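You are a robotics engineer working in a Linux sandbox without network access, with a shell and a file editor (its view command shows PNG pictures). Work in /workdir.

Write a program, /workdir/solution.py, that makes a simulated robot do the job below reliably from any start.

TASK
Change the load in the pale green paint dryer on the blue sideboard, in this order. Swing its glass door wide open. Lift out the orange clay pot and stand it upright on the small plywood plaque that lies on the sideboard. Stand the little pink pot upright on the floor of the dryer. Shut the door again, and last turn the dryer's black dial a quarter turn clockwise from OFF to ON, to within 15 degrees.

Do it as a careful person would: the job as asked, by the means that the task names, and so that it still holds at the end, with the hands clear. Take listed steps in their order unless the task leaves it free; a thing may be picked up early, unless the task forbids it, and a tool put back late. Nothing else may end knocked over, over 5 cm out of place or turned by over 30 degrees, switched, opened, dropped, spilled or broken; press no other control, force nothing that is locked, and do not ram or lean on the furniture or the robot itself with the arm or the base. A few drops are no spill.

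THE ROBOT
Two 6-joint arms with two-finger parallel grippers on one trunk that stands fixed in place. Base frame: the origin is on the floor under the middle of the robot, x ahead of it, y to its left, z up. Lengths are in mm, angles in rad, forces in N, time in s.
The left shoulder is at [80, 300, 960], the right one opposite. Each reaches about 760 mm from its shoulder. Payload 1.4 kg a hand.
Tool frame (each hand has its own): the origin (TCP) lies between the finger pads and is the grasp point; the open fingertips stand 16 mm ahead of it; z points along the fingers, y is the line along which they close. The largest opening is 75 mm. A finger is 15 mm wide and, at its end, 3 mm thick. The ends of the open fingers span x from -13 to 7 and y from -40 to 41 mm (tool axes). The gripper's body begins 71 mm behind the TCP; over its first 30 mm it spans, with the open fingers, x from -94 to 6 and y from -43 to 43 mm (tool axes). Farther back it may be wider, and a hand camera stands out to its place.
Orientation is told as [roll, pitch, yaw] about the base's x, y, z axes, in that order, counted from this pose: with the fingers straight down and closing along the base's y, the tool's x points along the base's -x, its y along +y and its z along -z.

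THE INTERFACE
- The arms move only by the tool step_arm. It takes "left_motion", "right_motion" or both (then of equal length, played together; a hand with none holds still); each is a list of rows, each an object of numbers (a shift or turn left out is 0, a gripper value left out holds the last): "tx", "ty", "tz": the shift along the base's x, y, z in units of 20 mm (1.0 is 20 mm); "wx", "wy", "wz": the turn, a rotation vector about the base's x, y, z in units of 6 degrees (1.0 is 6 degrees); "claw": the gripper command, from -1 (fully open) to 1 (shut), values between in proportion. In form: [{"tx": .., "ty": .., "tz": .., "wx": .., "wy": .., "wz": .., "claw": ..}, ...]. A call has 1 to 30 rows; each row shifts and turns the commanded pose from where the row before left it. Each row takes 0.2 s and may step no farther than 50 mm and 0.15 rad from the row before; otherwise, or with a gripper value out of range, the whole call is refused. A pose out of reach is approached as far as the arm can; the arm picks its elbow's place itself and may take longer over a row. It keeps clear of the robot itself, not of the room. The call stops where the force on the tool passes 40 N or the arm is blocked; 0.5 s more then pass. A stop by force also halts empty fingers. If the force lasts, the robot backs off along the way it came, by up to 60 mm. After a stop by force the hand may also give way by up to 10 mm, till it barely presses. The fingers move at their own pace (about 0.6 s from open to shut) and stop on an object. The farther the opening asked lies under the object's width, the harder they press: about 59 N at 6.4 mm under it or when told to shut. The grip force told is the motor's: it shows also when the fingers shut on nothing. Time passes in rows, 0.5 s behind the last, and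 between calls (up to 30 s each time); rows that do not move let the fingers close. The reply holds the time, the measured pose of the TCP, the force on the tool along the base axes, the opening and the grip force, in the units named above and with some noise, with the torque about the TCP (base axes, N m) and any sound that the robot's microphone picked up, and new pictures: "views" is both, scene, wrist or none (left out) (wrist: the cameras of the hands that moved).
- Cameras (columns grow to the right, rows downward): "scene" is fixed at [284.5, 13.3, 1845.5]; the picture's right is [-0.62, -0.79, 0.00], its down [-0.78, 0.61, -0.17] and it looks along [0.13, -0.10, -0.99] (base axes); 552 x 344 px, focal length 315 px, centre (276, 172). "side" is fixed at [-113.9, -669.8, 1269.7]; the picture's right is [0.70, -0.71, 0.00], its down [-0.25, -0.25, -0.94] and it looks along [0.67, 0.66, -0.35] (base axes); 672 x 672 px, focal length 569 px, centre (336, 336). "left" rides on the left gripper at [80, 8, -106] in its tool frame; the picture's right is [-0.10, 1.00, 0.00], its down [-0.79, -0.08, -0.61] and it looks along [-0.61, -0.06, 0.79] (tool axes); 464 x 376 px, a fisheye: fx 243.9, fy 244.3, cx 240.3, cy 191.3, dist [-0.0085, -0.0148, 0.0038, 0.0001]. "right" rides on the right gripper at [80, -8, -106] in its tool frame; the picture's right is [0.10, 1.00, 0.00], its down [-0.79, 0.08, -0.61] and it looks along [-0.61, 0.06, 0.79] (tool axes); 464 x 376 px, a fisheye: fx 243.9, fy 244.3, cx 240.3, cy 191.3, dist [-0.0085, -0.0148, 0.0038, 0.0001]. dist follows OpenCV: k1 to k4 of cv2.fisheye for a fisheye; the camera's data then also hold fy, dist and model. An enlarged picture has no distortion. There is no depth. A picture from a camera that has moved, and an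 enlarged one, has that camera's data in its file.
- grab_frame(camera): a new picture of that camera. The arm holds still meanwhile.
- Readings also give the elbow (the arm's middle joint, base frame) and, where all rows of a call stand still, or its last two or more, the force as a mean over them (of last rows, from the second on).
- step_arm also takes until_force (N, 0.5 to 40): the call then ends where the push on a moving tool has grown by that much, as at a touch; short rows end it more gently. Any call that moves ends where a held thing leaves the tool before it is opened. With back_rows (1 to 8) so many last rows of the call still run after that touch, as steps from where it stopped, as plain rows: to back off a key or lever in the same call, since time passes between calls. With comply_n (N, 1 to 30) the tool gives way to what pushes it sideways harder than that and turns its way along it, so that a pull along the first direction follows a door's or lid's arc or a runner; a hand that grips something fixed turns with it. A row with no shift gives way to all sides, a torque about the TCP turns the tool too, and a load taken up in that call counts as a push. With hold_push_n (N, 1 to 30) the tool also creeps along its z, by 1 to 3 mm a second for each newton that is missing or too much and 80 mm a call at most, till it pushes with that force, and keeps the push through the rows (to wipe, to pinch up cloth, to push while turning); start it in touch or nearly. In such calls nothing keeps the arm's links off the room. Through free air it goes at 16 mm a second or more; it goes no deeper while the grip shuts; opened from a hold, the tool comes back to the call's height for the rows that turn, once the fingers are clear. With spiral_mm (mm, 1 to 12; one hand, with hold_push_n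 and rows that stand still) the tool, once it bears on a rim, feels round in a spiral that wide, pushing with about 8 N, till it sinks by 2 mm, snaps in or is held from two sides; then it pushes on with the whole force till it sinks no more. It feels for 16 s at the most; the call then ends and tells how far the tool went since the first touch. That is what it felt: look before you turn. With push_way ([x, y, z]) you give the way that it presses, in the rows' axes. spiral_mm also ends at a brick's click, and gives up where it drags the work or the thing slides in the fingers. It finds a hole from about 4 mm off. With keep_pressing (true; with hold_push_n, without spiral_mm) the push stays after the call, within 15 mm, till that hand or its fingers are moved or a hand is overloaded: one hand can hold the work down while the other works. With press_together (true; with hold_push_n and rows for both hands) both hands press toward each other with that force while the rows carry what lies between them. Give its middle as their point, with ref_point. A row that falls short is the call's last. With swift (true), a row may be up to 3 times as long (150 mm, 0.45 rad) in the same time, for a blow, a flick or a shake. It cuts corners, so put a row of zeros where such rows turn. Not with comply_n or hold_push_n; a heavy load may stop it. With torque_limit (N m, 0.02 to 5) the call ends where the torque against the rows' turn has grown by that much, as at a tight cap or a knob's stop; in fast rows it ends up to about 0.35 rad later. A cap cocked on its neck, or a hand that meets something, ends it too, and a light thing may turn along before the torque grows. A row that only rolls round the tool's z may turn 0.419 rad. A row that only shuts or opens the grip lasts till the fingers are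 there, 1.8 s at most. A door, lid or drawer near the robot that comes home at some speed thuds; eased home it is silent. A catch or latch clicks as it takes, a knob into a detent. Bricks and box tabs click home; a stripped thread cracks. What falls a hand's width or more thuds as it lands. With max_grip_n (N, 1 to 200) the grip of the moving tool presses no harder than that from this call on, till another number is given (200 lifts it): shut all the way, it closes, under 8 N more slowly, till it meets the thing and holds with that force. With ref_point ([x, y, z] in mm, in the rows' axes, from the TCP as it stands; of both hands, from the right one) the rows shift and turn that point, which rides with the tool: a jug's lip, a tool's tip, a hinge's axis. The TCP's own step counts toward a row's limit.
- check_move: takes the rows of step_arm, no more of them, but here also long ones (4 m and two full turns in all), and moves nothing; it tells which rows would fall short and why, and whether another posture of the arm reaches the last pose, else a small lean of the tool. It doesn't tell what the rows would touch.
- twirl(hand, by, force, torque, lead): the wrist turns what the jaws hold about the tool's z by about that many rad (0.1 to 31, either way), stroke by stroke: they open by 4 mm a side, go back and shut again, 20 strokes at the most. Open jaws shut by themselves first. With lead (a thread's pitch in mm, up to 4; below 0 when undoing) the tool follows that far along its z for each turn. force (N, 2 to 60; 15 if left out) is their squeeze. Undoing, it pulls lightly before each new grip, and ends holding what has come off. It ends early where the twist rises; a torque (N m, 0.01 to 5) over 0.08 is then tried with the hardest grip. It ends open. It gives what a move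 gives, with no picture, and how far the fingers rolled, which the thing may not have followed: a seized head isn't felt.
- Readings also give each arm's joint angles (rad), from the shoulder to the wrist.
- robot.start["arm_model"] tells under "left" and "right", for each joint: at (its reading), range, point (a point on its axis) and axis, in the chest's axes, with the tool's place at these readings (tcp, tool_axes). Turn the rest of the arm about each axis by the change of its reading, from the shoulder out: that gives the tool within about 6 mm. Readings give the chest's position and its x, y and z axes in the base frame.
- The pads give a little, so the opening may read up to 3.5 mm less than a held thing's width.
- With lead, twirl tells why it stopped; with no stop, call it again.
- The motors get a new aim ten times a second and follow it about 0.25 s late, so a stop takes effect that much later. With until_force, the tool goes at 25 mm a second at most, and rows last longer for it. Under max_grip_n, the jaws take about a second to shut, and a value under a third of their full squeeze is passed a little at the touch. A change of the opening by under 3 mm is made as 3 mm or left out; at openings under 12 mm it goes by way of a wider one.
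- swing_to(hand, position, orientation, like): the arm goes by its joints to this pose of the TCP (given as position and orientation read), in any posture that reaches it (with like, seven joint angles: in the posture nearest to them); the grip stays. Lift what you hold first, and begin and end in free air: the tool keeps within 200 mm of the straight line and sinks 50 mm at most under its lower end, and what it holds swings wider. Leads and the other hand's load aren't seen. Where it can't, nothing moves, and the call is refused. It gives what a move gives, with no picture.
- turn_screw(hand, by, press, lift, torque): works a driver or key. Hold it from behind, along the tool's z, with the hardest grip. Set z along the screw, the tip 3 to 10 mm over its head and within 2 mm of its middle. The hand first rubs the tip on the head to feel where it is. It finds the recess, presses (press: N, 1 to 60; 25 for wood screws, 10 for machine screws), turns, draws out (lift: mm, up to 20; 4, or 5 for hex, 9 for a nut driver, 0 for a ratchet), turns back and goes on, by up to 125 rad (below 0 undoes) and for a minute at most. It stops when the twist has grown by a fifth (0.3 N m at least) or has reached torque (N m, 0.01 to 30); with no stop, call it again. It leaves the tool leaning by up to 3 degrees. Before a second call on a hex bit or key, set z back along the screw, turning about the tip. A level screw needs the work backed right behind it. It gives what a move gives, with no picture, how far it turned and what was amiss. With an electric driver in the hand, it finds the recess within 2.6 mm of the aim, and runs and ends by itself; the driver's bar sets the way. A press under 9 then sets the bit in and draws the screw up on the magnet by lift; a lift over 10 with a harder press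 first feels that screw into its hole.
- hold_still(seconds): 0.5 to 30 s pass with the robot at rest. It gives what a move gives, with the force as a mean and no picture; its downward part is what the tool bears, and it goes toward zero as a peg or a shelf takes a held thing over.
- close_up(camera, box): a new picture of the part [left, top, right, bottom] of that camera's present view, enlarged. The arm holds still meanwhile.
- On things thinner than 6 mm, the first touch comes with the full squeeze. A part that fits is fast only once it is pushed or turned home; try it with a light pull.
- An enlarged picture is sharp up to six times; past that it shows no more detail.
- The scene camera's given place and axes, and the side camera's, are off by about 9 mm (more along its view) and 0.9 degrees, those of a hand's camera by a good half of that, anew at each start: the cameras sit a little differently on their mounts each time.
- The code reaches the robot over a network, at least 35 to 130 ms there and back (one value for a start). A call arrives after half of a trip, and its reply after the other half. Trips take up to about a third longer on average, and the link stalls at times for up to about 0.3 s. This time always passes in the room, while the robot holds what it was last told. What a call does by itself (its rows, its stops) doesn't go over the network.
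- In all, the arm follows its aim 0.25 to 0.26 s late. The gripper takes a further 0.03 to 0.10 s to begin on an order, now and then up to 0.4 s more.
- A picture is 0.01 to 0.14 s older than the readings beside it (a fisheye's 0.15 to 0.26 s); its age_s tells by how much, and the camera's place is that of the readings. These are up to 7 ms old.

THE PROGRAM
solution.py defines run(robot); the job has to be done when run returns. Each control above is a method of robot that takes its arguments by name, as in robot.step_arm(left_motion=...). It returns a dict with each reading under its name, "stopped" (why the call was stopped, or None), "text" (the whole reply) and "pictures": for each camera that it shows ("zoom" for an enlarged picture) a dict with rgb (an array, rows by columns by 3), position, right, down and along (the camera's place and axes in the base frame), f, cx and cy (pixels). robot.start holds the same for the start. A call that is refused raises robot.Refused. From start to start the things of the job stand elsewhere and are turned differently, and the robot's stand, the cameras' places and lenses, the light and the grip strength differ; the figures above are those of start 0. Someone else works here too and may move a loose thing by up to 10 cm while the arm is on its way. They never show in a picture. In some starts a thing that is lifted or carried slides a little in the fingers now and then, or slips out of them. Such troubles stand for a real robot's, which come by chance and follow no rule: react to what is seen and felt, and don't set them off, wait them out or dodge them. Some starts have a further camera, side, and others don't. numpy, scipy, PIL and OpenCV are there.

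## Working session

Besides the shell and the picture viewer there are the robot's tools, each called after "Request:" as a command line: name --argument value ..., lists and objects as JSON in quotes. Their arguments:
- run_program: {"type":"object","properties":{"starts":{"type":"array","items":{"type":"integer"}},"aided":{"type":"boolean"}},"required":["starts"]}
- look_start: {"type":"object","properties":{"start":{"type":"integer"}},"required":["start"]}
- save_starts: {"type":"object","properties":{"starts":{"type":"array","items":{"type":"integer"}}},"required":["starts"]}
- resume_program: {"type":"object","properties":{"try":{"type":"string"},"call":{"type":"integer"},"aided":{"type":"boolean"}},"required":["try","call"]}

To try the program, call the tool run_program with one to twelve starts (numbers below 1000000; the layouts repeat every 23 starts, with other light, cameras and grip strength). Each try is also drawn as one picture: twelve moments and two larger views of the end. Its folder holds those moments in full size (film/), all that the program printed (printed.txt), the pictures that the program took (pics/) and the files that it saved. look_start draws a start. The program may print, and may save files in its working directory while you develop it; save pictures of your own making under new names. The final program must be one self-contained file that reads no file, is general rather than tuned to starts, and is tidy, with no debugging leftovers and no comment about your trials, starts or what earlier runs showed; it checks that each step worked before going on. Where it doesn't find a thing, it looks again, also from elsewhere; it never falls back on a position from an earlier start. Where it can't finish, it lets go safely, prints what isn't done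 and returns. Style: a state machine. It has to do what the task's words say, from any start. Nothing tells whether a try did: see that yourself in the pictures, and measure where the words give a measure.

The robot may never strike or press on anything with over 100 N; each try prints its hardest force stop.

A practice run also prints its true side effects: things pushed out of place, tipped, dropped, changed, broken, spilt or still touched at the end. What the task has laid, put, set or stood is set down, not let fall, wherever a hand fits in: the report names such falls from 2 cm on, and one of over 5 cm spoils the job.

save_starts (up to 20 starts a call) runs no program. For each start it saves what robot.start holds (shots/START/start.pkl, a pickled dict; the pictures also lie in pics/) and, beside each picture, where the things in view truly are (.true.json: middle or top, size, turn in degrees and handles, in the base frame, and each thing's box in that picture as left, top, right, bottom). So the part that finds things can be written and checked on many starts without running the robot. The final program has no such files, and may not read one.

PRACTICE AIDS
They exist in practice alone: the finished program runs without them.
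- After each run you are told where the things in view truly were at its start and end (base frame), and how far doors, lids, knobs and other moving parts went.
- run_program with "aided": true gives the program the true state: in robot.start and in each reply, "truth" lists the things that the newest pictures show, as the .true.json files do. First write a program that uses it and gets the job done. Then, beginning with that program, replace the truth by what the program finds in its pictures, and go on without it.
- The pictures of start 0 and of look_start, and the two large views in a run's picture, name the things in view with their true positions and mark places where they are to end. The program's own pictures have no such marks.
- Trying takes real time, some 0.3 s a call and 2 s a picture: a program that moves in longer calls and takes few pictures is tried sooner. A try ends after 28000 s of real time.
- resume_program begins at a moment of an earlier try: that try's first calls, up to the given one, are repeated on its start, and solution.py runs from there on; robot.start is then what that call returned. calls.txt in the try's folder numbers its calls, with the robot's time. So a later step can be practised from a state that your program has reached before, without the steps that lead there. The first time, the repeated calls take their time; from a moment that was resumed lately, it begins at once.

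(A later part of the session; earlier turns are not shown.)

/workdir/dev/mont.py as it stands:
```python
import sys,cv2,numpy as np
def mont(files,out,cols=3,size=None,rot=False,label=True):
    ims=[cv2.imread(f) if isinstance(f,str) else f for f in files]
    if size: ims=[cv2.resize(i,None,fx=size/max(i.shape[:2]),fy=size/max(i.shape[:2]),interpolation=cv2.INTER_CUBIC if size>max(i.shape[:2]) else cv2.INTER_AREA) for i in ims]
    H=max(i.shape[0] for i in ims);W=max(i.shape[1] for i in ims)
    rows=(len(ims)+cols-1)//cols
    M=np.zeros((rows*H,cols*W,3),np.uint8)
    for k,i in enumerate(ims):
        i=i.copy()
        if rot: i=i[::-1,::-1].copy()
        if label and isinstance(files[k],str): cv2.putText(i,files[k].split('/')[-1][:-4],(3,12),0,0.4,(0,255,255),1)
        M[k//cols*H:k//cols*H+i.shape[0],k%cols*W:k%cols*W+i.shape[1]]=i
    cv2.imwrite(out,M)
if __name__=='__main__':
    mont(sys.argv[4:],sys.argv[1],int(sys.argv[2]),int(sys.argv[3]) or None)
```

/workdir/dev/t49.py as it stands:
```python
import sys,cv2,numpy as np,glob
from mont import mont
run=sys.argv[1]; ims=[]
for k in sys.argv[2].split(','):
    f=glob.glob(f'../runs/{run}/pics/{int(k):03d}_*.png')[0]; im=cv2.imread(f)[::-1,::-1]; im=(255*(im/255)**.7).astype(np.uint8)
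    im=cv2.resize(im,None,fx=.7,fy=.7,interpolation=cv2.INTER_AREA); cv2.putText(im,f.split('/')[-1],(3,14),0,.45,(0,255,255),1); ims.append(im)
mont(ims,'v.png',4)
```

```bash
cd /workdir/dev; python t49.py 044_start201 32,37,41,44,46,65,70,72; cd ..; cmp solution.py dev/final_v5.py && python -c "import solution; print('ok', callable(solution.run))"
```

```text
ok True
```

View /workdir/dev/v.png

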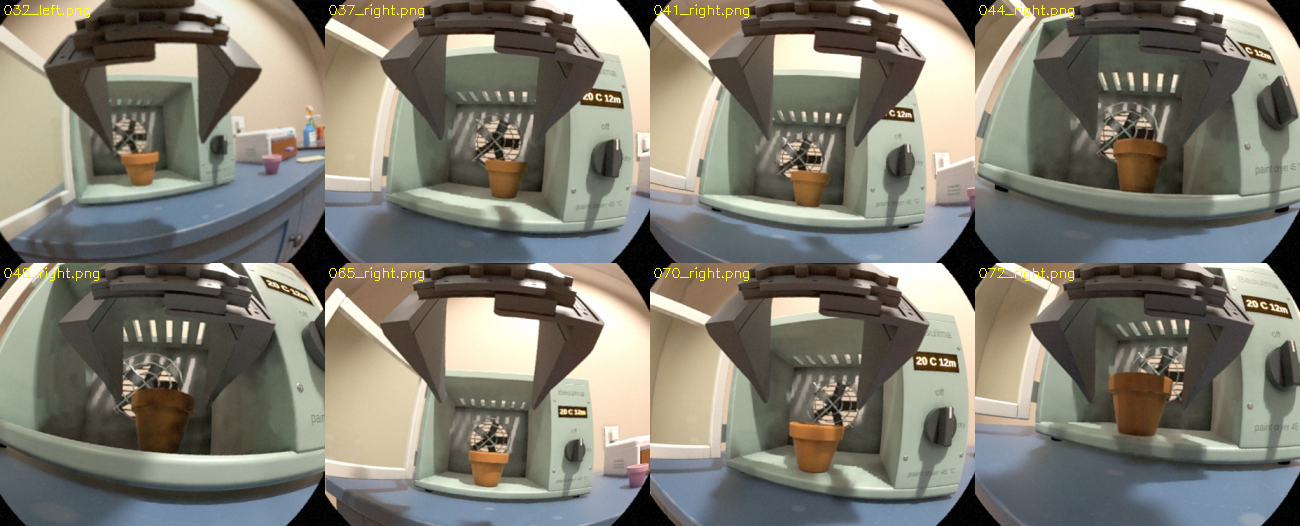

